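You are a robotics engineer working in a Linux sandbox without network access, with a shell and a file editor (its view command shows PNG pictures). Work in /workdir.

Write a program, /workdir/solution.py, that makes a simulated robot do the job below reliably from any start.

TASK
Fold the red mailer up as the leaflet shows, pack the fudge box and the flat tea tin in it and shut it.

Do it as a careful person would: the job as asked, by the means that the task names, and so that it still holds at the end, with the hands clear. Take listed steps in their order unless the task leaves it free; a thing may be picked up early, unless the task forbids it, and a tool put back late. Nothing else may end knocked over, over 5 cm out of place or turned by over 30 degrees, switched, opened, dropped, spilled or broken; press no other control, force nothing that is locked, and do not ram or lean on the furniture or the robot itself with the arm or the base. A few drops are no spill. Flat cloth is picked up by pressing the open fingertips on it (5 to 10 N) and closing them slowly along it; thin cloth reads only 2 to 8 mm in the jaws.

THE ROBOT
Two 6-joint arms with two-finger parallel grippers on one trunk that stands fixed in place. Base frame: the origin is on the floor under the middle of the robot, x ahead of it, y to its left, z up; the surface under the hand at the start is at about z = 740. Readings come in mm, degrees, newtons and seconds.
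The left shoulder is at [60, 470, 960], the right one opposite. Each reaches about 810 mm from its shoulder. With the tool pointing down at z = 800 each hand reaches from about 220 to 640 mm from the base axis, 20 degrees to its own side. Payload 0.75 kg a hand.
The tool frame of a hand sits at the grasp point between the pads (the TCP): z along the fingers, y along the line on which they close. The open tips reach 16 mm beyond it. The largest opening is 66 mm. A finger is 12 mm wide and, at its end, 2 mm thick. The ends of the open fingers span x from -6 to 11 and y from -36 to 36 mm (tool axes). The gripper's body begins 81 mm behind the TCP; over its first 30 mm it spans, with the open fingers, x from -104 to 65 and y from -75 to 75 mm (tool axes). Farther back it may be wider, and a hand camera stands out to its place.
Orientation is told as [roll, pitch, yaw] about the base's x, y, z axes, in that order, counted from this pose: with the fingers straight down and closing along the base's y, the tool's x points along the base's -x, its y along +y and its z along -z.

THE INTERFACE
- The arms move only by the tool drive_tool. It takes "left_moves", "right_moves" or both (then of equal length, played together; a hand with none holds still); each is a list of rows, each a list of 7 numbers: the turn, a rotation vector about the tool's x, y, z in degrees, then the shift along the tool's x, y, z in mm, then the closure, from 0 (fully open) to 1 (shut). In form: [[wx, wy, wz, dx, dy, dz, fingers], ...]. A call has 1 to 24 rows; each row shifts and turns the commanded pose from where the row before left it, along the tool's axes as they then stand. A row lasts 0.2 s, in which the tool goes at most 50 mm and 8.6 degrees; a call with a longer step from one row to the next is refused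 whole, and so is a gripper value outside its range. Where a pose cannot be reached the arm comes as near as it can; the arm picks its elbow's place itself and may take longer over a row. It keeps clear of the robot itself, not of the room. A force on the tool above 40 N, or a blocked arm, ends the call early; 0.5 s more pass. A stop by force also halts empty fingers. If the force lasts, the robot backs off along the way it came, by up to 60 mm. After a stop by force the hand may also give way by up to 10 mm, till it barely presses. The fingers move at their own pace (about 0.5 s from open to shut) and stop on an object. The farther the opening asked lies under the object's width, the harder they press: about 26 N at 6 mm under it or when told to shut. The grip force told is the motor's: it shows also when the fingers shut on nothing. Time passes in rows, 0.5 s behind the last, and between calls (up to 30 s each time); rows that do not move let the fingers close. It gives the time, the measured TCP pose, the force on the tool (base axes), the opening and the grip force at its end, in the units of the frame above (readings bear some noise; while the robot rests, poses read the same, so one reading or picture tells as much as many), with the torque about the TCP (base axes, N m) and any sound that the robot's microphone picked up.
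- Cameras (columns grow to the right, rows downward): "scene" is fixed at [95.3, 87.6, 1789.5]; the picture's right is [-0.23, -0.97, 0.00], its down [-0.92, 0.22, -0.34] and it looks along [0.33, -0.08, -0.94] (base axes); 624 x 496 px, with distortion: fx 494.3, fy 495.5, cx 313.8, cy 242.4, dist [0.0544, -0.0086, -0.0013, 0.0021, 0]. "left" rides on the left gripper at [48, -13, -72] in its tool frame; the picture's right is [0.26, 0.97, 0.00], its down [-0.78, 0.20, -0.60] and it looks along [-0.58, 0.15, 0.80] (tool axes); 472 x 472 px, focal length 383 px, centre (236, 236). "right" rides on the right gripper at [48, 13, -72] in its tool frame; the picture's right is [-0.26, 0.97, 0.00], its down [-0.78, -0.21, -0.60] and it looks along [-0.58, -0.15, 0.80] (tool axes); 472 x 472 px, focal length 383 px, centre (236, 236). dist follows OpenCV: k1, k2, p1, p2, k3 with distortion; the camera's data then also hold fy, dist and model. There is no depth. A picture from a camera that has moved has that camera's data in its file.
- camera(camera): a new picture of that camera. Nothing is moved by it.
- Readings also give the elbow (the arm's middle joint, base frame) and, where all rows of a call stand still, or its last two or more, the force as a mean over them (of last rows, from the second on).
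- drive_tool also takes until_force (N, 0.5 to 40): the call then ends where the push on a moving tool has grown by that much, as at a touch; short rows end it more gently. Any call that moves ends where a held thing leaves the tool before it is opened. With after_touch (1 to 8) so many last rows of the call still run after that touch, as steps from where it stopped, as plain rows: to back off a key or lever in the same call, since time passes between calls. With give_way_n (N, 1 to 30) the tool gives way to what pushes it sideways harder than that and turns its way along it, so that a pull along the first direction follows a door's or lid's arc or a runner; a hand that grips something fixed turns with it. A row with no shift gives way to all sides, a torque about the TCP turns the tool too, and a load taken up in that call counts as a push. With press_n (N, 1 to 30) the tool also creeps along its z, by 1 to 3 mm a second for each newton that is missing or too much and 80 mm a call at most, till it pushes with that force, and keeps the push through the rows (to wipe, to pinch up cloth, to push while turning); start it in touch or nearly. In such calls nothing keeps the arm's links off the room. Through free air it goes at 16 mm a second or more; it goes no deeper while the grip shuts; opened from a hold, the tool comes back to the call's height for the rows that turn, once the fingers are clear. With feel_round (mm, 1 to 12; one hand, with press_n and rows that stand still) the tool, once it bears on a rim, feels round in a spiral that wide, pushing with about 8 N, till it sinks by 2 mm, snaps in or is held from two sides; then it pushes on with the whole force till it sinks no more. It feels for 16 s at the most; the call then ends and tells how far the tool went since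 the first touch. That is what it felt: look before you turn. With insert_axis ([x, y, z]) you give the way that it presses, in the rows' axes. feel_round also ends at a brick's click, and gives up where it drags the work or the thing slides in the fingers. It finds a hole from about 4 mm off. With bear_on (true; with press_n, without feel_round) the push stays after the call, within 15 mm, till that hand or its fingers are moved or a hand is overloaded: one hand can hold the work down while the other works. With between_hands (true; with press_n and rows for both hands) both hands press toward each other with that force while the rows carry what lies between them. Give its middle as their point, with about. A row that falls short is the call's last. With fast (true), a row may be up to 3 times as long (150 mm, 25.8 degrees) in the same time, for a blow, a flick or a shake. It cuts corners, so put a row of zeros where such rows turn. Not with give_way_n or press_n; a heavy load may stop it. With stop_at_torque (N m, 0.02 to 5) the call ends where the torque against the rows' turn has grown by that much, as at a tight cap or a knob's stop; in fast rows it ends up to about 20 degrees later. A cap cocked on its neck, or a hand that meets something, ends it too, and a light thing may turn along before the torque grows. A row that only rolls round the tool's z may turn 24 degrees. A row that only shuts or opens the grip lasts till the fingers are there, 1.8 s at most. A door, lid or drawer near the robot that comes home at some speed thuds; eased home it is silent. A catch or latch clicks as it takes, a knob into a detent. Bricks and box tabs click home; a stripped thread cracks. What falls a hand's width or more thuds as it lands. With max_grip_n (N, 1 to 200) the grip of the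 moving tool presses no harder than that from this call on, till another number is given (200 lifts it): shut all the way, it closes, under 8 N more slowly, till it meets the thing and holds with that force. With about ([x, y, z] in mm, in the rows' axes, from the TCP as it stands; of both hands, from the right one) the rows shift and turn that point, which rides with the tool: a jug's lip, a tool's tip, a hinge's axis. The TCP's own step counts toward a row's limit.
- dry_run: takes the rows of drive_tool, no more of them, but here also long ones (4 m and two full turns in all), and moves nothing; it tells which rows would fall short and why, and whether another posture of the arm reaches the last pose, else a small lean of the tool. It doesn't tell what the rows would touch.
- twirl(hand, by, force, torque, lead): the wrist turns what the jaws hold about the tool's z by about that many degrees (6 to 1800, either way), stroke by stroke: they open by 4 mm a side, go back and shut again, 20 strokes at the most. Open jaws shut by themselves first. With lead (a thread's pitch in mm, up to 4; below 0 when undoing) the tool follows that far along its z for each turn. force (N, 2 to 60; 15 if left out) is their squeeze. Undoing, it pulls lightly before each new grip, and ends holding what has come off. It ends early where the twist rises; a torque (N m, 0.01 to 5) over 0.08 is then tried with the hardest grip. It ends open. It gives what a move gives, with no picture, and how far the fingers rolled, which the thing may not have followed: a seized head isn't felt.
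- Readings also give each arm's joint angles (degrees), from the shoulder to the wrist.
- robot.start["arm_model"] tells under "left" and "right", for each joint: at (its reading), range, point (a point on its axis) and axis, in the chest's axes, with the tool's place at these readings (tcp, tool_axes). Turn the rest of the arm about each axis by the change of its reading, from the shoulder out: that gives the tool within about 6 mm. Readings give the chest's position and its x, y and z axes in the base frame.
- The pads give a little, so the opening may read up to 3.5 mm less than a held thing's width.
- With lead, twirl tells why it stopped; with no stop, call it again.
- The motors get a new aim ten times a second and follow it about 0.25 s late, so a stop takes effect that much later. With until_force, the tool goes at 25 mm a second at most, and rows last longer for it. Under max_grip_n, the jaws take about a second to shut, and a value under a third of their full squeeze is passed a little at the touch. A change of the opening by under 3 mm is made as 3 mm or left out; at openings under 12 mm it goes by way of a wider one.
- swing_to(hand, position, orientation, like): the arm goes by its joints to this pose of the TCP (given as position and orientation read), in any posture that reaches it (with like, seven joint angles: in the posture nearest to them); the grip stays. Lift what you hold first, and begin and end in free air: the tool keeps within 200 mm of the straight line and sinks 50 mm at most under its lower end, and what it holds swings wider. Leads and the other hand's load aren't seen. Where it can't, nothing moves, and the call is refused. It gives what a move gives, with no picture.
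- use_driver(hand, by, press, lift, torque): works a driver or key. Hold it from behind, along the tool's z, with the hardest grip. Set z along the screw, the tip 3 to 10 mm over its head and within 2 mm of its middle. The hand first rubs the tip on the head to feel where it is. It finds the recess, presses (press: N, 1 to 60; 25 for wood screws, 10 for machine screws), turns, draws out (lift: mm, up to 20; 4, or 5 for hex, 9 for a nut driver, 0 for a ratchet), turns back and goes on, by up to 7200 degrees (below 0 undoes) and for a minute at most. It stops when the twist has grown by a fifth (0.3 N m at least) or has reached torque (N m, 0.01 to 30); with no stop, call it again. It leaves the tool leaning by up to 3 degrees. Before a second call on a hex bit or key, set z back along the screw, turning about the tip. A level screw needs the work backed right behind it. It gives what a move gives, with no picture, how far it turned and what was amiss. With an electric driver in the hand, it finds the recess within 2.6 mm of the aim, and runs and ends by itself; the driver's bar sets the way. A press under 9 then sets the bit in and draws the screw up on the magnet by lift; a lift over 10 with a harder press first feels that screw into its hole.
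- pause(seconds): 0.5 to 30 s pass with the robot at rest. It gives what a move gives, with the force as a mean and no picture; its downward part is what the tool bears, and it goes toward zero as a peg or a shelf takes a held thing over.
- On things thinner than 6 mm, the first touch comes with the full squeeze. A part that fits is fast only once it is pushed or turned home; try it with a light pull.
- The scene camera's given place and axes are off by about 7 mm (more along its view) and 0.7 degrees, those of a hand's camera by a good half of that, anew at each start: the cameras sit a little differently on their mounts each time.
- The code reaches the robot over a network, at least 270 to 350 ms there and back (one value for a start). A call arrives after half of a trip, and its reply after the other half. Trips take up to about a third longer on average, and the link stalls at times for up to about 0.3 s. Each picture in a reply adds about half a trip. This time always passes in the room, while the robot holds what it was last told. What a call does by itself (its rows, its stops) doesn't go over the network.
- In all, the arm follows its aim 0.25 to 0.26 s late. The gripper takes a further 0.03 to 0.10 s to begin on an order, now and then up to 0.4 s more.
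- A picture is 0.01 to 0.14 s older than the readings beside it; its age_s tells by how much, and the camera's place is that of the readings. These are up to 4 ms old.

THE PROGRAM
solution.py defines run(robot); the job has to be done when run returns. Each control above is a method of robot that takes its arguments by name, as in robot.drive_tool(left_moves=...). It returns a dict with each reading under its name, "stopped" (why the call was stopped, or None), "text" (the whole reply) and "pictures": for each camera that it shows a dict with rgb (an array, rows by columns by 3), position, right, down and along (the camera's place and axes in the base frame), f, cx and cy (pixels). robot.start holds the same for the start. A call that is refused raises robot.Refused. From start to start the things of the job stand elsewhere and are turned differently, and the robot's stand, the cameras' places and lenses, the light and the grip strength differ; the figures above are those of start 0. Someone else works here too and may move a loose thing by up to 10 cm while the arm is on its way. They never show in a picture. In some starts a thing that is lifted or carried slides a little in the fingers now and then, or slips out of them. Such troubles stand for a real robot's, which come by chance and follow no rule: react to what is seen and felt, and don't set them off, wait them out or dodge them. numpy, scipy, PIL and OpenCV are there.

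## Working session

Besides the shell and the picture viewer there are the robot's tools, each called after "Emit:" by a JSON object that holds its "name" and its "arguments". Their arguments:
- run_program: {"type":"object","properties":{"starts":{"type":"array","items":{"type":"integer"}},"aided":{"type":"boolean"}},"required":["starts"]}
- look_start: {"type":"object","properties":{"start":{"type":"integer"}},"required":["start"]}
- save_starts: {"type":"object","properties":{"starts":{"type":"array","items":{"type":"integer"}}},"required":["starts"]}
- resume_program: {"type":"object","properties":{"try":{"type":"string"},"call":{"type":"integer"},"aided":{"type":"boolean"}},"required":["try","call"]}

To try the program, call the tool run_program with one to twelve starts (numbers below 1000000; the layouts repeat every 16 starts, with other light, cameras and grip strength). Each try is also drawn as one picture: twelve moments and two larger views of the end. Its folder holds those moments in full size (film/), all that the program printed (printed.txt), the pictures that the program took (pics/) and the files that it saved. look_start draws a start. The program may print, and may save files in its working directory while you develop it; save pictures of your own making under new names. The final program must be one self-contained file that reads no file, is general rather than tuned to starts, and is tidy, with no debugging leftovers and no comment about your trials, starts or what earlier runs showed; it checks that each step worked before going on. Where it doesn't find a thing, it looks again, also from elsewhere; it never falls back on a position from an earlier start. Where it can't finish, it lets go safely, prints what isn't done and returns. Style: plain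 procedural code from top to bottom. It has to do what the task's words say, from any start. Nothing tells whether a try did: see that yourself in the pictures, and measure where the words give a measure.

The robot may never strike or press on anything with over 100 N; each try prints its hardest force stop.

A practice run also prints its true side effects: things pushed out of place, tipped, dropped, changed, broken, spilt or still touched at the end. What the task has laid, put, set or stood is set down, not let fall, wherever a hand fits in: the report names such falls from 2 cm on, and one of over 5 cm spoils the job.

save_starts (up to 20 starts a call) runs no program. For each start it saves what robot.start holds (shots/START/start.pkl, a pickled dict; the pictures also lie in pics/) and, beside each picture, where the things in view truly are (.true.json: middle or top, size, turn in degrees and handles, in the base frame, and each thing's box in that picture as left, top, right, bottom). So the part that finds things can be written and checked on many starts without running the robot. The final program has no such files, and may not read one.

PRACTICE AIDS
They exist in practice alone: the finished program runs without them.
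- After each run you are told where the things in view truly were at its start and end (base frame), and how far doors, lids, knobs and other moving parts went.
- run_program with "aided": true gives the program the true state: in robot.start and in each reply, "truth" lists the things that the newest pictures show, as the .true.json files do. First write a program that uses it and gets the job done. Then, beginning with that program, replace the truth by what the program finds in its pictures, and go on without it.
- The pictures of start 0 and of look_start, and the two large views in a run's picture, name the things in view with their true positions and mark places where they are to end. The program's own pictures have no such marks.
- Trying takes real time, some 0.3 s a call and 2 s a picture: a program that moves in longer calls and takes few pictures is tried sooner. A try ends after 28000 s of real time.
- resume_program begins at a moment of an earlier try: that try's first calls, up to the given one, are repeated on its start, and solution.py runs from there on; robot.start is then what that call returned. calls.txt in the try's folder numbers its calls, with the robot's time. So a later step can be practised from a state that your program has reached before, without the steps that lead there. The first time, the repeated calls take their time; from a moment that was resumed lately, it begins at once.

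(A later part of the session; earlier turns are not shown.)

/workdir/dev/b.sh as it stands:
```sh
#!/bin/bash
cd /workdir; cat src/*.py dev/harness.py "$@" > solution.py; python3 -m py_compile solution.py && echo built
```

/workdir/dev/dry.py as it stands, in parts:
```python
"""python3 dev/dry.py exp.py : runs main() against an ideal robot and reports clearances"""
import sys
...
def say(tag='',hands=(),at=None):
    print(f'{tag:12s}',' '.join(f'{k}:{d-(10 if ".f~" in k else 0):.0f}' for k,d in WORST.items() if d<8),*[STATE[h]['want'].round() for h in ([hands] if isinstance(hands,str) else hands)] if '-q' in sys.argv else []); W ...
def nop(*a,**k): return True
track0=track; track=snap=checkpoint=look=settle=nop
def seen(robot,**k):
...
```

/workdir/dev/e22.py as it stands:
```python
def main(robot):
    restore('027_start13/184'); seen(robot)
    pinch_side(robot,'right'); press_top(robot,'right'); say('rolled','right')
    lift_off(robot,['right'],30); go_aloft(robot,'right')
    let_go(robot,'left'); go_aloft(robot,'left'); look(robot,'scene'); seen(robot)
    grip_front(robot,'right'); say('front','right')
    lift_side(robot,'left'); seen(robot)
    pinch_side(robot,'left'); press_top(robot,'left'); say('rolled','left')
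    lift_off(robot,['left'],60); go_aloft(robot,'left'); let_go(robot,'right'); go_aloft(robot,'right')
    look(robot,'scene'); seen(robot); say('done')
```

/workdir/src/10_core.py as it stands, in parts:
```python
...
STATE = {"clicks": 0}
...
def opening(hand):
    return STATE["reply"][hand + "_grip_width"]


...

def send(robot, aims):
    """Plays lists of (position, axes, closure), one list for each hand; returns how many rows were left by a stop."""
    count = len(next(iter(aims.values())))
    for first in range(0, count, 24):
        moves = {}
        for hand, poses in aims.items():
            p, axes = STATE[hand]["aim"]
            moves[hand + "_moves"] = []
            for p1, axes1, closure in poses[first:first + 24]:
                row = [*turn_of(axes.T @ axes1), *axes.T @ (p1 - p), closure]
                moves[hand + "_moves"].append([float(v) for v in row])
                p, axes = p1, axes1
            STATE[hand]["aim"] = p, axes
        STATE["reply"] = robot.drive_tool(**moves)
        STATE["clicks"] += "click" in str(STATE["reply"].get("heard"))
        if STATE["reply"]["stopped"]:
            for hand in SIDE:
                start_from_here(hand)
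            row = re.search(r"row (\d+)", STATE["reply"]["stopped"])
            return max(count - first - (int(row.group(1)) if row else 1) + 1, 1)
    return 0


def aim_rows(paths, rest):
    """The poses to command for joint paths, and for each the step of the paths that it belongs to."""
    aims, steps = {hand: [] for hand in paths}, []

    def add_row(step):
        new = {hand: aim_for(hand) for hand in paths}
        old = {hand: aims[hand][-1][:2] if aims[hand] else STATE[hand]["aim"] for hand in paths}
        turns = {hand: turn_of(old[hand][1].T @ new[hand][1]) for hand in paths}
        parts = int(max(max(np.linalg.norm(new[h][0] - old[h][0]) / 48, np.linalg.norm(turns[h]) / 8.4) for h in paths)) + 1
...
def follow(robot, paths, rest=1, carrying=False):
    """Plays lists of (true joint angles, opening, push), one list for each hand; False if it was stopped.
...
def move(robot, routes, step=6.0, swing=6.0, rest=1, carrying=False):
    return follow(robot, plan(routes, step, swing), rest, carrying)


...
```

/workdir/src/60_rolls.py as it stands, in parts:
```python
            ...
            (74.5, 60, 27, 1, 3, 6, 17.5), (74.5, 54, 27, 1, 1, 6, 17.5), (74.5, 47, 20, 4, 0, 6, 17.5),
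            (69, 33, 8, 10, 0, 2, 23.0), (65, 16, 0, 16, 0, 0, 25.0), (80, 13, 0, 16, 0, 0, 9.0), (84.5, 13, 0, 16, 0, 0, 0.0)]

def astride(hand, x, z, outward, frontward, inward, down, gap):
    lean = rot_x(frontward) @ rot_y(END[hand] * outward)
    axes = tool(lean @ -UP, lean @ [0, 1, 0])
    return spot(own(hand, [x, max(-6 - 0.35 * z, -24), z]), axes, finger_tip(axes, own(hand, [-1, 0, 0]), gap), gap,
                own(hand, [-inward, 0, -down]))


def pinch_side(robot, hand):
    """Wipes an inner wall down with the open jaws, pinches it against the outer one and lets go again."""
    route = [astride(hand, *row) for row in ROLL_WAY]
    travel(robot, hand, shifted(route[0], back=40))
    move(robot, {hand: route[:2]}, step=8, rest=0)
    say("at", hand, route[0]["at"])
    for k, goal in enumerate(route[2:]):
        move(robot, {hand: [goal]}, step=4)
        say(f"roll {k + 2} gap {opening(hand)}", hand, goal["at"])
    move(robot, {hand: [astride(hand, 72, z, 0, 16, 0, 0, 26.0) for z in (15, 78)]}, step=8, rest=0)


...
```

```bash
cd /workdir; cut -c1-170 runs/039_start13/printed.txt | head -50
```

```text
[188] at r:[137.5 -23.8  52.5] e[ 1.5  0.2 -0.5] F[ 3. -2.  1.] | B=81 F=89 Lbe=88 Lfe=86 Rbe=85 Rfe=87 Rin=2 Rout=50 Rtop=35 box 379 -8 742 yaw -91 tilt 0
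[189] roll 2 gap 17.0 r:[113.8 -24.3  64.5] e[ 0.3 -0.3 -1.5] F[ 3. -2.  2.] | B=81 F=89 Lbe=88 Lfe=86 Rbe=85 Rfe=87 Rout=64 Rtop=34 box 379 -8 742 yaw -91 tilt 0
[190] roll 3 gap 16.8 r:[ 98.  -23.7  69.1] e[ 1.   0.3 -1.4] F[ 3. -3.  2.] | B=81 F=89 Lbe=88 Lfe=86 Rbe=86 Rfe=88 Rout=77 Rtop=34 box 379 -8 742 yaw -91 tilt 0
[191] roll 4 gap 17.0 r:[ 83.8 -23.3  69.7] e[-0.2  0.7 -1.3] F[ 3. -3.  2.] | B=81 F=89 Lbe=88 Lfe=86 Rbe=89 Rfe=89 Rout=89 Rtop=34 box 379 -8 742 yaw -91 tilt 0
[192] roll 5 gap 17.0 r:[ 78.5 -23.7  65.7] e[ 1.   0.3 -0.8] F[5. 0. 6.] | B=81 F=89 Lbe=88 Lfe=86 Rbe=90 Rfe=90 Rin=2 Rout=90 Rtop=61 box 379 -8 741 yaw -91 tilt 0
[193] roll 6 gap 16.5 r:[ 76.1 -23.4  62.7] e[1.6 0.6 2.7] F[14. -6. 18.] | B=82 F=89 Lbe=88 Lfe=86 Rbe=90 Rfe=93 Rin=8 Rout=91 Rtop=79 box 379 -8 741 yaw -91 tilt 0
[194] roll 7 gap 17.5 r:[ 76.1 -23.3  61.4] e[1.6 0.7 7.4] F[ 8. -3. 21.] | B=82 F=89 Lbe=88 Lfe=86 Rbe=91 Rfe=94 Rin=10 Rout=91 Rtop=86 box 379 -8 741 yaw -91 tilt 0
[195] roll 8 gap 18.8 r:[ 72.8 -24.1  46.1] e[-1.7 -1.6 -0.9] F[-5.  2.  8.] | B=83 F=89 Lbe=88 Lfe=86 Rbe=89 Rfe=90 Rin=71 Rout=90 Rtop=90 box 379 -8 741 yaw -91 tilt 0
[196] roll 9 gap 22.0 r:[ 68.4 -20.7  31.1] e[-0.6 -3.1 -1.9] F[ 1. -2.  2.] | B=84 F=89 Lbe=88 Lfe=86 Rbe=89 Rfe=89 Rin=73 Rout=89 Rtop=90 box 379 -8 741 yaw -91 tilt 0
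[197] roll 10 gap 25.0 r:[ 63.2 -13.6  18.8] e[-1.8 -2.   2.8] F[ 2. -3.  3.] | B=84 F=89 Lbe=88 Lfe=86 Rbe=89 Rfe=89 Rin=70 Rout=89 Rtop=91 box 379 -8 741 yaw -91 tilt 0
[198] roll 11 gap 10.5 r:[ 77.3 -12.3  18.7] e[-2.7 -1.7  5.7] F[-1. -3.  4.] | B=84 F=89 Lbe=88 Lfe=86 Rbe=90 Rfe=90 Rin=109 Rout=90 Rtop=69 box 379 -7 741 yaw -91 tilt 
[199] roll 12 gap 9.0 r:[ 82.6 -11.8  18.7] e[-1.9 -1.3  5.7] F[-2. -1.  0.] | B=84 F=89 Lbe=88 Lfe=86 Rbe=90 Rfe=90 Rin=109 Rout=90 Rtop=71 box 379 -7 742 yaw -90 tilt 0
[201] above r:[82.7 -6.8 70.9] e[ 1.7 -0.8 -1.1] F[ 0. -0.  1.] | B=84 F=89 Lbe=88 Lfe=86 Rbe=90 Rfe=90 Rin=109 Rout=90 Rtop=70 box 379 -7 742 yaw -90 tilt 0
[202] pressed r:[81.9 -5.5 64.8] e[0.9 0.5 2.8] F[-2.  0. 16.] | B=84 F=89 Lbe=88 Lfe=86 Rbe=89 Rfe=90 Rin=108 Rout=90 Rtop=71 box 379 -7 741 yaw -90 tilt 0
[203] rolled r:[81.7 -5.9 93.5] e[0.7 0.1 1.5] F[ 2. -1. -2.] | F=89 Lbe=88 Lfe=86 Rbe=89 Rfe=90 Rin=108 Rout=90 Rtop=70 box 379 -7 742 yaw -90 tilt 0
[213] front r:[ 41.9 -52.3  39.7] e[-0.1 -0.8 -1.8] F[ 1. -0. 15.] | B=84 F=89 Lbe=88 Lfe=86 Rbe=89 Rfe=90 Rin=107 Rout=90 Rtop=70 box 380 -6 741 yaw -90 tilt 0
[218] edge l:[-207.1  -29.1    0.3] e[1.6 0.9 0.3] F[-14.  -8.  12.] | B=84 F=89 Lbe=88 Lfe=86 Rbe=88 Rfe=89 Rin=76 Rout=83 Rtop=53 box 380 -6 741 yaw -90 tilt 0
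[219] top l:[-149.5  -32.    54.1] e[ -8.2  -2.  -10. ] F[-4. -2.  2.] | F=89 Lbe=88 Lfe=86 Lin=16 Lout=7 Ltop=65 Rbe=88 Rfe=89 Rin=76 Rout=83 Rtop=53 box 381 -6 741 yaw 
[220] prised l:[-119.9  -29.4   80.5] e[-2.8  1.3 -2.4] F[-0.  1. -2.] | F=89 Lbe=88 Lfe=86 Lin=12 Lout=22 Ltop=58 Rbe=88 Rfe=89 Rin=76 Rout=83 Rtop=53 box 381 -6 742 yaw
[226] lifted l:[-84.8 -11.   72.7] e[-1.5 -1.3 -2.2] F[-2. -1.  2.] | F=89 Lbe=88 Lfe=89 Lin=8 Lout=83 Ltop=44 Rbe=88 Rfe=89 Rin=76 Rout=83 Rtop=53 box 381 -6 742 yaw -90
[227] out l:[-199.5  -13.6   91.4] e[-0.9 -1.5 -1.5] F[ 2.  2. -2.] | B=84 F=89 Lin=6 Lout=40 Ltop=31 Rbe=88 Rfe=89 Rin=76 Rout=83 Rtop=54 box 381 -6 742 yaw -90 tilt 0
[231] at l:[-136.1  -25.    53.5] e[-0.1 -1.   0.5] F[-2. -2.  1.] | F=89 Lbe=88 Lfe=86 Lin=7 Lout=50 Ltop=35 Rbe=88 Rfe=89 Rin=76 Rout=83 Rtop=54 box 381 -6 742 yaw -90 
[232] roll 2 gap 16.8 l:[-113.1  -24.9   64.8] e[ 0.4 -0.9 -1.2] F[-3. -2.  0.] | F=89 Lbe=88 Lfe=87 Lin=6 Lout=66 Ltop=34 Rbe=88 Rfe=89 Rin=76 Rout=83 Rtop=54 box 381 -6
[233] roll 3 gap 16.8 l:[-97.4 -24.4  69.3] e[-0.4 -0.4 -1.2] F[-2. -2.  0.] | F=89 Lbe=88 Lfe=88 Lin=6 Lout=78 Ltop=34 Rbe=88 Rfe=89 Rin=76 Rout=83 Rtop=54 box 381 -6 74
[234] roll 4 gap 17.0 l:[-84.4 -24.1  70.1] e[-0.4 -0.1 -0.9] F[-3. -2.  2.] | F=90 Lbe=89 Lfe=89 Lin=6 Lout=89 Ltop=34 Rbe=88 Rfe=89 Rin=76 Rout=83 Rtop=54 box 381 -6 74
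[235] roll 5 gap 17.0 l:[-77.4 -24.2  64.8] e[ 0.1 -0.2 -1.7] F[-5. -2.  5.] | F=90 Lbe=90 Lfe=90 Lin=8 Lout=90 Ltop=65 Rbe=88 Rfe=89 Rin=76 Rout=83 Rtop=54 box 381 -6 74
[236] roll 6 gap 17.2 l:[-74.8 -24.1  59.1] e[-0.3 -0.1 -0.9] F[-5. -1. 10.] | F=90 Lbe=90 Lfe=90 Lin=12 Lout=90 Ltop=91 Rbe=88 Rfe=89 Rin=76 Rout=83 Rtop=54 box 381 -6 7
[237] roll 7 gap 17.8 l:[-73.5 -24.   57. ] e[ 1. -0.  3.] F[-2.  1. 15.] | F=89 Lbe=90 Lfe=90 Lin=19 Lout=90 Ltop=93 Rbe=88 Rfe=89 Rin=76 Rout=83 Rtop=54 box 381 -6 741 
[238] roll 8 gap 18.2 l:[-74.9 -25.4  43.6] e[-0.4 -2.9 -3.4] F[2. 1. 6.] | F=89 Lbe=89 Lfe=90 Lin=65 Lout=90 Ltop=95 Rbe=88 Rfe=89 Rin=75 Rout=83 Rtop=54 box 381 -6 741 
[239] roll 9 gap 21.5 l:[-68.3 -20.8  32.2] e[ 0.7 -3.3 -0.8] F[-1. -3.  3.] | F=89 Lbe=89 Lfe=89 Lin=63 Lout=89 Ltop=95 Rbe=88 Rfe=89 Rin=75 Rout=82 Rtop=54 box 381 -6 7
[240] roll 10 gap 25.5 l:[-64.7 -12.6  18.1] e[ 0.3 -1.   2.1] F[-5. -2.  3.] | B=85 F=89 Lbe=90 Lfe=89 Lin=65 Lout=89 Ltop=95 Rbe=88 Rfe=89 Rin=75 Rout=82 Rtop=54 box 38
[241] roll 11 gap 15.0 l:[-77.  -12.4  18.2] e[ 3.  -1.8  5.2] F[ 1. -1.  3.] | B=85 F=89 Lbe=90 Lfe=90 Lin=99 Lout=90 Ltop=73 Rbe=88 Rfe=89 Rin=75 Rout=82 Rtop=54 box 38
[242] roll 12 gap 8.8 l:[-84.3 -10.7  18.3] e[ 0.2 -0.2  5.3] F[2. 1. 0.] | F=89 Lbe=90 Lfe=90 Lin=110 Lout=90 Ltop=70 Rbe=88 Rfe=89 Rin=75 Rout=82 Rtop=54 box 382 -7 742
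[244] above l:[-82.9  -7.1  72.4] e[-1.9 -1.1  0.4] F[0. 0. 1.] | F=89 Lbe=86 Lfe=86 Lin=62 Lout=52 Ltop=54 Rbe=88 Rfe=89 Rin=75 Rout=82 Rtop=54 box 382 -7 742 yaw -90 ti
[245] pressed l:[-83.5  -7.   62.5] e[-2.5 -1.   0.5] F[ 2.  0. 16.] | F=89 Lbe=88 Lfe=86 Lin=66 Lout=51 Ltop=54 Rbe=88 Rfe=89 Rin=75 Rout=82 Rtop=54 box 382 -7 741 yaw -
[246] rolled l:[-82.   -7.   90.6] e[-1.  -1.  -1.4] F[-1. -0. -2.] | F=89 Lbe=88 Lfe=86 Lin=64 Lout=52 Ltop=54 Rbe=88 Rfe=89 Rin=75 Rout=82 Rtop=54 box 382 -7 741 yaw -9
[252] done | Lin=64 Lout=51 Ltop=54 Rbe=85 Rfe=86 Rin=64 Rout=51 Rtop=52 box 395 -6 741 yaw -87 tilt 0
```

```bash
cd /workdir; python3 - <<'E'
s=open('src/10_core.py').read()
s=s.replace('''def send(robot, aims):''','''def send(robot, aims, **options):''').replace("robot.drive_tool(**moves)","robot.drive_tool(**moves, **options)")
s=s.replace('''def aim_rows(paths, rest):''','''def limit_grip(robot, hand, force=200):
    send(robot, {hand: [(*STATE[hand]["aim"], 1 - STATE[hand]["gap"] / 66)]}, max_grip_n=force)


def aim_rows(paths, rest):''')
open('src/10_core.py','w').write(s)
s=open('src/60_rolls.py').read()
s=s.replace("(65, 16, 0, 16, 0, 0, 25.0), (80, 13, 0, 16, 0, 0, 9.0), (84.5, 13, 0, 16, 0, 0, 0.0)]","(65, 16, 0, 16, 0, 0, 25.0), (84.5, 16, 0, 16, 0, 0, 0.0)]")
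s=s.replace('''    move(robot, {hand: [astride(hand, 72, z''','''    move(robot, {hand: [route[-1]]}, rest=3) if 0 else follow(robot, {hand: [(STATE[hand]["want"], 0.0, np.zeros(3))]}, rest=3)
    say(f"shut {opening(hand)}", hand)
    limit_grip(robot, hand, 7)
    say(f"light {opening(hand)} {STATE['reply'][hand + '_grasp_force']}", hand)
    for z, down in ((14, 5), (11, 10), (9, 13)):
        move(robot, {hand: [astride(hand, 84.5, z, 0, 16, 0, down, 0.0)]}, step=1.5, rest=2)
        say(f"slide {opening(hand)} {STATE['reply'][hand + '_grasp_force']}", hand)
    limit_grip(robot, hand)
    move(robot, {hand: [astride(hand, 72, z''')
open('src/60_rolls.py','w').write(s)
s=open('dev/dry.py').read()
s=s.replace("track=snap=checkpoint=look=settle=nop","track=snap=checkpoint=look=settle=limit_grip=nop")
open('dev/dry.py','w').write(s)
E
python3 dev/dry.py dev/e22.py -q | grep -v "^roll" | tail -5; dev/b.sh dev/e22.py
```

```text
slide 2.0 21.9 l.f~left front ear:-4 l.rail~left inner:-4 [  58.   39.   92.  -21.   42. -107.]
above        l.rail~left inner:-1 [ 59.  34.  89. -21.  52. -74.]
pressed       [ 59.  35.  89. -21.  50. -73.]
done         r.d405~right inner:3
end          
built
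```

Emit:
{"name": "resume_program", "arguments": {"try": "027_start13", "call": 184, "aided": true}}

```text
start 13: the program ran to its end; ended at 720 s after 78 calls; force stops 0; side effects: none; picture: runs/040_start13/film.png
truly, at the start (base frame, mm): red mailer middle [330.0, -1.0, 741.0], turned -79.0 degrees; fudge box middle [269.0, 352.0, 748.0], turned 148.0 degrees; red mailer inside top [334.0, 0.0, 743.0], turned -79.0 degrees; flat tea tin middle [351.0, -321.0, 748.0], turned 112.0 degrees; red mailer left back ear middle [387.0, 120.0, 741.0], turned to 0.0 degrees (shut 90.0, open 0.0); red mailer left lid wing middle [468.0, 126.0, 741.0], turned to 0.0 degrees (shut 90.0, open 0.0); red mailer left inner wall middle [295.0, 177.0, 741.0], turned to -0.0 degrees (shut 90.0, open 0.0); red mailer right outer wall middle [353.0, -116.0, 741.0], turned to -0.0 degrees (shut 90.0, open 0.0); red mailer left wall top middle [301.0, 146.0, 741.0], turned to -0.0 degrees (shut 90.0, open 0.0); red mailer right wall top middle [360.0, -148.0, 741.0], turned to -0.0 degrees (shut 90.0, open 0.0); red mailer right front ear middle [274.0, -122.0, 741.0], turned to -0.0 degrees (shut 90.0, open 0.0); red mailer right inner wall middle [366.0, -179.0, 741.0], turned to -0.0 degrees (shut 90.0, open 0.0); red mailer left outer wall middle [308.0, 114.0, 741.0], turned to -0.0 degrees (shut 90.0, open 0.0); red mailer right back ear middle [429.0, -91.0, 741.0], turned to 0.0 degrees (shut 90.0, open 0.0); red mailer front wall middle [252.0, -17.0, 741.0], turned to 0.0 degrees (shut 90.0, open 0.0); red mailer back wall middle [410.0, 15.0, 741.0], turned to -0.0 degrees (shut 90.0, open 0.0)
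truly, at the end (base frame, mm): red mailer middle [380.0, -7.0, 742.0], turned -90.0 degrees; fudge box middle [269.0, 352.0, 748.0], turned 148.0 degrees; red mailer inside top [384.0, -7.0, 743.0], turned -90.0 degrees; flat tea tin middle [351.0, -321.0, 748.0], turned 112.0 degrees; red mailer right lid wing middle [431.0, -105.0, 850.0], turned to 0.9 degrees (shut 90.0, open 0.0); red mailer tuck flap middle [433.0, -7.0, 925.0], turned to 0.0 degrees (shut 90.0, open 0.0); red mailer right wall top middle [379.0, -92.0, 799.0], turned to 94.2 degrees (shut 90.0, open 0.0); red mailer lid middle [432.0, -7.0, 849.0], turned to 0.3 degrees (shut 90.0, open 0.0); red mailer left lid wing middle [432.0, 91.0, 850.0], turned to 0.1 degrees (shut 90.0, open 0.0); red mailer right outer wall middle [379.0, -96.0, 771.0], turned to 89.5 degrees (shut 90.0, open 0.0); red mailer right inner wall middle [379.0, -89.0, 771.0], turned to 85.1 degrees (shut 90.0, open 0.0); red mailer left wall top middle [380.0, 78.0, 799.0], turned to 94.9 degrees (shut 90.0, open 0.0); red mailer back wall middle [432.0, -7.0, 771.0], turned to 89.4 degrees (shut 90.0, open 0.0); red mailer left outer wall middle [380.0, 81.0, 771.0], turned to 89.5 degrees (shut 90.0, open 0.0); red mailer left back ear middle [409.0, 78.0, 769.0], turned to 89.4 degrees (shut 90.0, open 0.0); red mailer left inner wall middle [380.0, 74.0, 771.0], turned to 84.3 degrees (shut 90.0, open 0.0)
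truly, parts that move: red mailer left back ear turns from 90 (shut) to 0 (open) degrees: 0 at the start, 0 to 90.1 on the way, 89.4 at the end; red mailer left lid wing turns from 90 (shut) to 0 (open) degrees: 0 at the start, 0 to 0.1 on the way, 0.1 at the end; red mailer left inner wall turns from 90 (shut) to 0 (open) degrees: -0 at the start, -0.1 to 109.7 on the way, 84.3 at the end; red mailer right outer wall turns from 90 (shut) to 0 (open) degrees: -0 at the start, -0 to 90.6 on the way, 89.5 at the end; red mailer left wall top turns from 90 (shut) to 0 (open) degrees: -0 at the start, -0 to 100.3 on the way, 94.9 at the end; red mailer right wall top turns from 90 (shut) to 0 (open) degrees: -0 at the start, -0 to 94.6 on the way, 94.2 at the end; red mailer right front ear turns from 90 (shut) to 0 (open) degrees: -0 at the start, -0 to 93 on the way, 89.4 at the end; red mailer right inner wall turns from 90 (shut) to 0 (open) degrees: -0 at the start, -0 to 109 on the way, 85.1 at the end
0 Lfe=90 Lin=8 Lout=90 Ltop=99 Rin=85 Rout=90 Rtop=94 box 381 -9 741 yaw -91 tilt 0
[242] roll 7 gap 18.0 l:[-73.9 -24.4  55.2] e[ 0.6 -0.4  1.2] F[-3. -0. 13.] | B=89 F=90 Lbe=90 Lfe=90 Lin=16 Lout=90 Ltop=100 Rin=85 Rout=90 Rtop=94 box 381 -9 741 yaw -91 tilt 0
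[243] roll 8 gap 18.0 l:[-74.2 -25.8  42.4] e[ 0.3 -3.4 -4.6] F[2. 0. 5.] | B=89 F=90 Lbe=90 Lfe=90 Lin=58 Lout=90 Ltop=100 Rin=85 Rout=90 Rtop=94 box 381 -9 741 yaw -91 tilt 0
[244] roll 9 gap 21.8 l:[-68.  -21.   31.5] e[ 1.  -3.4 -1.5] F[-3. -3.  3.] | B=89 F=90 Lbe=90 Lfe=90 Lin=58 Lout=90 Ltop=99 Rin=85 Rout=90 Rtop=94 box 381 -9 741 yaw -91 tilt 0
[245] roll 10 gap 25.5 l:[-64.8 -12.4  17.9] e[ 0.2 -0.8  1.9] F[-3. -4.  3.] | B=89 F=90 Lbe=89 Lfe=89 Lin=61 Lout=90 Ltop=98 Rin=85 Rout=90 Rtop=94 box 381 -9 741 yaw -91 tilt 0
[246] roll 11 gap 10.0 l:[-84.7 -12.   19.1] e[-0.2 -0.4  3.1] F[-1. -2.  3.] | B=89 F=90 Lbe=90 Lfe=90 Lin=110 Lout=90 Ltop=69 Rin=85 Rout=90 Rtop=94 box 381 -9 741 yaw -91 tilt 0
[247] shut 8.5 l:[-85.2 -11.8  19. ] e[-0.7 -0.2  3. ] F[ 2. -0. -3.] | B=89 F=90 Lbe=90 Lfe=90 Lin=109 Lout=90 Ltop=71 Rin=85 Rout=90 Rtop=94 box 381 -9 742 yaw -91 tilt 0
[248] light 9.0 7.6 l:[-85.2 -11.9  19.1] e[-0.7 -0.3  3.1] F[ 2.  0. -4.] | B=89 F=90 Lbe=90 Lfe=90 Lin=109 Lout=90 Ltop=71 Rin=85 Rout=90 Rtop=94 box 381 -8 742 yaw -91 tilt 0
   ## 249 {'heard': 'click'}
[249] slide 9.0 6.2 l:[-85.2 -11.2  14.5] e[-0.7 -0.3  0.5] F[-5. -4. 12.] | B=89 F=90 Lbe=90 Lfe=90 Lin=99 Lout=90 Ltop=81 Rin=85 Rout=90 Rtop=94 box 381 -9 741 yaw -91 tilt 0
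[250] slide 9.2 6.6 l:[-85.3  -9.6  11.4] e[-0.8  0.2  0.4] F[-2. -1. 17.] | B=89 F=90 Lbe=90 Lfe=90 Lin=99 Lout=90 Ltop=81 Rin=85 Rout=90 Rtop=94 box 381 -9 741 yaw -91 tilt 0
[251] slide 9.2 6.2 l:[-85.3  -8.1   8.1] e[-0.8  1.  -0.9] F[-0.  1. 18.] | B=89 F=89 Lbe=90 Lfe=90 Lin=99 Lout=90 Ltop=81 Rin=85 Rout=90 Rtop=94 box 381 -9 741 yaw -91 tilt 0
[254] above l:[-83.4  -6.7  71.7] e[-2.4 -0.7 -0.3] F[1. 0. 1.] | B=89 F=89 Lbe=89 Lfe=89 Lin=97 Lout=90 Ltop=82 Rin=85 Rout=90 Rtop=94 box 380 -7 742 yaw -90 tilt 0
[255] pressed l:[-83.7  -6.8  60.5] e[-2.7 -0.8 -1.5] F[ 2.  0. 13.] | B=89 F=89 Lbe=89 Lfe=89 Lin=84 Lout=90 Ltop=95 Rin=85 Rout=90 Rtop=94 box 380 -7 741 yaw -90 tilt 0
[256] rolled l:[-82.8  -6.7  90.7] e[-1.8 -0.7 -1.3] F[ 0. -0. -2.] | B=89 F=90 Lbe=89 Lfe=89 Lin=84 Lout=90 Ltop=95 Rin=85 Rout=90 Rtop=94 box 380 -7 741 yaw -90 tilt 0
[262] done | B=89 Lbe=89 Lin=84 Lout=90 Ltop=95 Rin=85 Rout=90 Rtop=94 box 380 -7 742 yaw -90 tilt 0
```

```bash
cd /workdir; cut -c1-170 runs/040_start13/printed.txt | head -32 | tail -27
```

```text
[193] roll 6 gap 16.5 r:[ 75.7 -24.   62.6] e[ 1.2 -0.   2.6] F[13. -5. 17.] | B=82 F=89 Lbe=88 Rbe=90 Rfe=93 Rin=9 Rout=91 Rtop=79 box 379 -8 741 yaw -91 tilt 0
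[194] roll 7 gap 17.0 r:[ 75.3 -23.8  61.1] e[0.8 0.2 7.1] F[ 9. -3. 21.] | B=82 F=89 Lbe=88 Rbe=90 Rfe=93 Rin=11 Rout=91 Rtop=87 box 379 -8 741 yaw -91 tilt 0
[195] roll 8 gap 18.5 r:[ 72.7 -23.8  45.3] e[-1.8 -1.4 -1.7] F[-2. -0.  6.] | B=83 F=89 Lbe=88 Rbe=90 Rfe=90 Rin=71 Rout=90 Rtop=90 box 379 -8 741 yaw -91 tilt 0
[196] roll 9 gap 21.8 r:[ 68.6 -20.8  31.5] e[-0.4 -3.3 -1.5] F[ 1. -2.  2.] | B=84 F=89 Lbe=88 Rbe=89 Rfe=89 Rin=72 Rout=89 Rtop=90 box 379 -8 741 yaw -91 tilt 0
[197] roll 10 gap 25.0 r:[ 63.3 -13.7  18.9] e[-1.7 -2.1  2.9] F[ 3. -2.  2.] | B=84 F=89 Lbe=88 Rbe=89 Rfe=89 Rin=71 Rout=89 Rtop=91 box 379 -8 741 yaw -91 tilt 0
[198] roll 11 gap 8.5 r:[ 82.9 -13.1  19.8] e[-1.6 -1.5  3.8] F[-5.  0.  1.] | B=84 F=89 Lbe=88 Rbe=90 Rfe=90 Rin=109 Rout=90 Rtop=71 box 379 -8 741 yaw -91 tilt 0
[199] shut 8.5 r:[ 83.  -13.1  19.8] e[-1.5 -1.5  3.8] F[-5.  1. -0.] | B=84 F=89 Lbe=88 Rbe=90 Rfe=90 Rin=109 Rout=90 Rtop=71 box 379 -8 742 yaw -91 tilt 0
[200] light 9.0 7.2 r:[ 83.  -13.1  19.8] e[-1.5 -1.5  3.8] F[-5.  1.  0.] | B=84 F=89 Lbe=88 Rbe=90 Rfe=90 Rin=109 Rout=90 Rtop=71 box 379 -8 742 yaw -91 tilt 0
   ## 201 {'heard': 'click'}
[201] slide 9.0 5.7 r:[ 82.9 -12.   14.8] e[-1.6 -1.1  0.8] F[ 0. -3. 10.] | B=88 F=89 Lbe=88 Rbe=90 Rfe=90 Rin=100 Rout=90 Rtop=81 box 379 -8 741 yaw -91 tilt 0
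[202] slide 9.2 5.4 r:[ 82.9 -10.9  12.2] e[-1.6 -1.   1.2] F[-1. -1. 16.] | B=88 F=89 Lbe=88 Rbe=90 Rfe=90 Rin=100 Rout=90 Rtop=81 box 379 -8 741 yaw -90 tilt 0
[203] slide 9.2 5.6 r:[83.4 -9.7  9.5] e[-1.1 -0.6  0.5] F[-2. -0. 18.] | B=88 F=88 Lbe=88 Rbe=89 Rfe=90 Rin=100 Rout=90 Rtop=81 box 379 -8 741 yaw -90 tilt 0
[206] above r:[84.4 -5.7 70.6] e[ 3.4  0.3 -1.4] F[0. 0. 2.] | B=88 F=89 Lbe=88 Rbe=89 Rfe=89 Rin=98 Rout=90 Rtop=81 box 379 -8 742 yaw -91 tilt 0
[207] pressed r:[83.9 -5.7 62.6] e[2.9 0.3 0.6] F[ 0.  1. 16.] | B=88 F=89 Lbe=88 Rbe=90 Rfe=90 Rin=85 Rout=90 Rtop=95 box 379 -8 741 yaw -91 tilt 0
[208] rolled r:[81.6 -5.1 93.4] e[0.6 0.9 1.4] F[ 0.  1. -2.] | B=88 F=89 Lbe=88 Rbe=89 Rfe=89 Rin=85 Rout=90 Rtop=94 box 379 -8 742 yaw -91 tilt 0
[218] front r:[ 42.8 -51.1  40.3] e[ 0.8  0.4 -1.2] F[ 3. -2. 17.] | B=88 F=90 Lbe=88 Lfe=86 Rin=85 Rout=90 Rtop=94 box 380 -8 741 yaw -91 tilt 0
[223] edge l:[-207.4  -30.     0.4] e[ 1.3 -0.   0.4] F[-12.  -7.   8.] | B=89 F=90 Lbe=88 Lfe=86 Rin=85 Rout=90 Rtop=94 box 380 -8 742 yaw -91 tilt 0
[224] top l:[-149.1  -31.6   55.4] e[-7.4 -1.6 -8.6] F[-4. -2.  2.] | B=89 F=90 Lbe=88 Lfe=86 Lin=12 Lout=6 Ltop=71 Rin=85 Rout=90 Rtop=94 box 381 -9 742 yaw -91 tilt 0
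[225] prised l:[-121.   -31.7   79.5] e[-3.1 -0.4 -3.4] F[-1.  0. -4.] | B=89 F=90 Lbe=88 Lfe=86 Lin=9 Lout=19 Ltop=65 Rin=85 Rout=90 Rtop=94 box 381 -9 742 yaw -91 tilt 
[231] lifted l:[-85.8 -10.   72.8] e[-2.6 -0.3 -2.1] F[-3. -0.  3.] | B=89 F=90 Lbe=88 Lfe=89 Lin=5 Lout=80 Ltop=54 Rin=85 Rout=90 Rtop=94 box 381 -9 742 yaw -91 tilt 0
[232] out l:[-200.4  -11.4   93. ] e[-1.7  0.6  0.2] F[ 2.  3. -2.] | B=89 F=90 Lfe=86 Lin=2 Lout=39 Ltop=35 Rin=85 Rout=90 Rtop=94 box 381 -9 742 yaw -91 tilt 0
[236] at l:[-137.4  -24.2   52.3] e[-1.4 -0.2 -0.7] F[-3. -2.  2.] | B=89 F=90 Lbe=88 Lfe=86 Lin=3 Lout=48 Ltop=40 Rin=85 Rout=90 Rtop=94 box 381 -8 742 yaw -91 tilt 0
[237] roll 2 gap 16.8 l:[-113.5  -25.1   64.5] e[-0.  -1.1 -1.5] F[-3. -2.  0.] | B=89 F=90 Lbe=88 Lfe=88 Lin=3 Lout=65 Ltop=38 Rin=85 Rout=90 Rtop=94 box 381 -8 742 yaw 
[238] roll 3 gap 16.8 l:[-97.3 -24.8  69.1] e[-0.3 -0.8 -1.4] F[-4. -2.  1.] | B=89 F=90 Lbe=88 Lfe=89 Lin=3 Lout=79 Ltop=38 Rin=85 Rout=90 Rtop=94 box 381 -8 742 yaw -91
[239] roll 4 gap 17.0 l:[-83.6 -23.4  69.6] e[ 0.4  0.6 -1.4] F[-4. -4.  2.] | B=89 F=90 Lbe=89 Lfe=89 Lin=3 Lout=90 Ltop=38 Rin=85 Rout=90 Rtop=94 box 381 -8 742 yaw -91
[240] roll 5 gap 17.0 l:[-77.7 -23.7  64.2] e[-0.2  0.3 -2.3] F[-5. -1.  6.] | B=89 F=90 Lbe=90 Lfe=90 Lin=4 Lout=90 Ltop=70 Rin=85 Rout=90 Rtop=94 box 381 -8 742 yaw -91
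[241] roll 6 gap 17.2 l:[-74.5 -24.3  57.4] e[ 0.  -0.3 -2.6] F[-5. -1.  8.] | B=89 F=90 Lbe=90 Lfe=90 Lin=8 Lout=90 Ltop=99 Rin=85 Rout=90 Rtop=94 box 381 -9 741 yaw -91
```

```bash
cd /workdir; ls pics shots shots/13 runs/040_start13 runs/040_start13/* | head -80; find . -iname "*leaf*" | head; ls /tmp/*.png
```

```text
runs/040_start13/188.ck
runs/040_start13/189.ck
runs/040_start13/190.ck
runs/040_start13/191.ck
runs/040_start13/192.ck
runs/040_start13/193.ck
runs/040_start13/194.ck
runs/040_start13/195.ck
runs/040_start13/196.ck
runs/040_start13/197.ck
runs/040_start13/198.ck
runs/040_start13/199.ck
runs/040_start13/200.ck
runs/040_start13/201.ck
runs/040_start13/202.ck
runs/040_start13/203.ck
runs/040_start13/206.ck
runs/040_start13/207.ck
runs/040_start13/208.ck
runs/040_start13/218.ck
runs/040_start13/223.ck
runs/040_start13/224.ck
runs/040_start13/225.ck
runs/040_start13/231.ck
runs/040_start13/232.ck
runs/040_start13/236.ck
runs/040_start13/237.ck
runs/040_start13/238.ck
runs/040_start13/239.ck
runs/040_start13/240.ck
runs/040_start13/241.ck
runs/040_start13/242.ck
runs/040_start13/243.ck
runs/040_start13/244.ck
runs/040_start13/245.ck
runs/040_start13/246.ck
runs/040_start13/247.ck
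runs/040_start13/248.ck
runs/040_start13/249.ck
runs/040_start13/250.ck
runs/040_start13/251.ck
runs/040_start13/254.ck
runs/040_start13/255.ck
runs/040_start13/256.ck
runs/040_start13/262.ck
runs/040_start13/calls.txt
runs/040_start13/film.png
runs/040_start13/printed.txt
runs/040_start13/solution.py

pics:

runs/040_start13:
188.ck
189.ck
190.ck
191.ck
192.ck
193.ck
194.ck
195.ck
196.ck
197.ck
198.ck
199.ck
200.ck
201.ck
202.ck
203.ck
206.ck
207.ck
208.ck
218.ck
223.ck
224.ck
225.ck
231.ck
232.ck
236.ck
237.ck
/tmp/a.png
/tmp/f_008_start13_left.png
/tmp/f_008_start13_right.png
/tmp/f_008_start4_left.png
/tmp/f_008_start4_right.png
/tmp/m0.png
/tmp/m1.png
/tmp/m2.png
/tmp/m3.png
```

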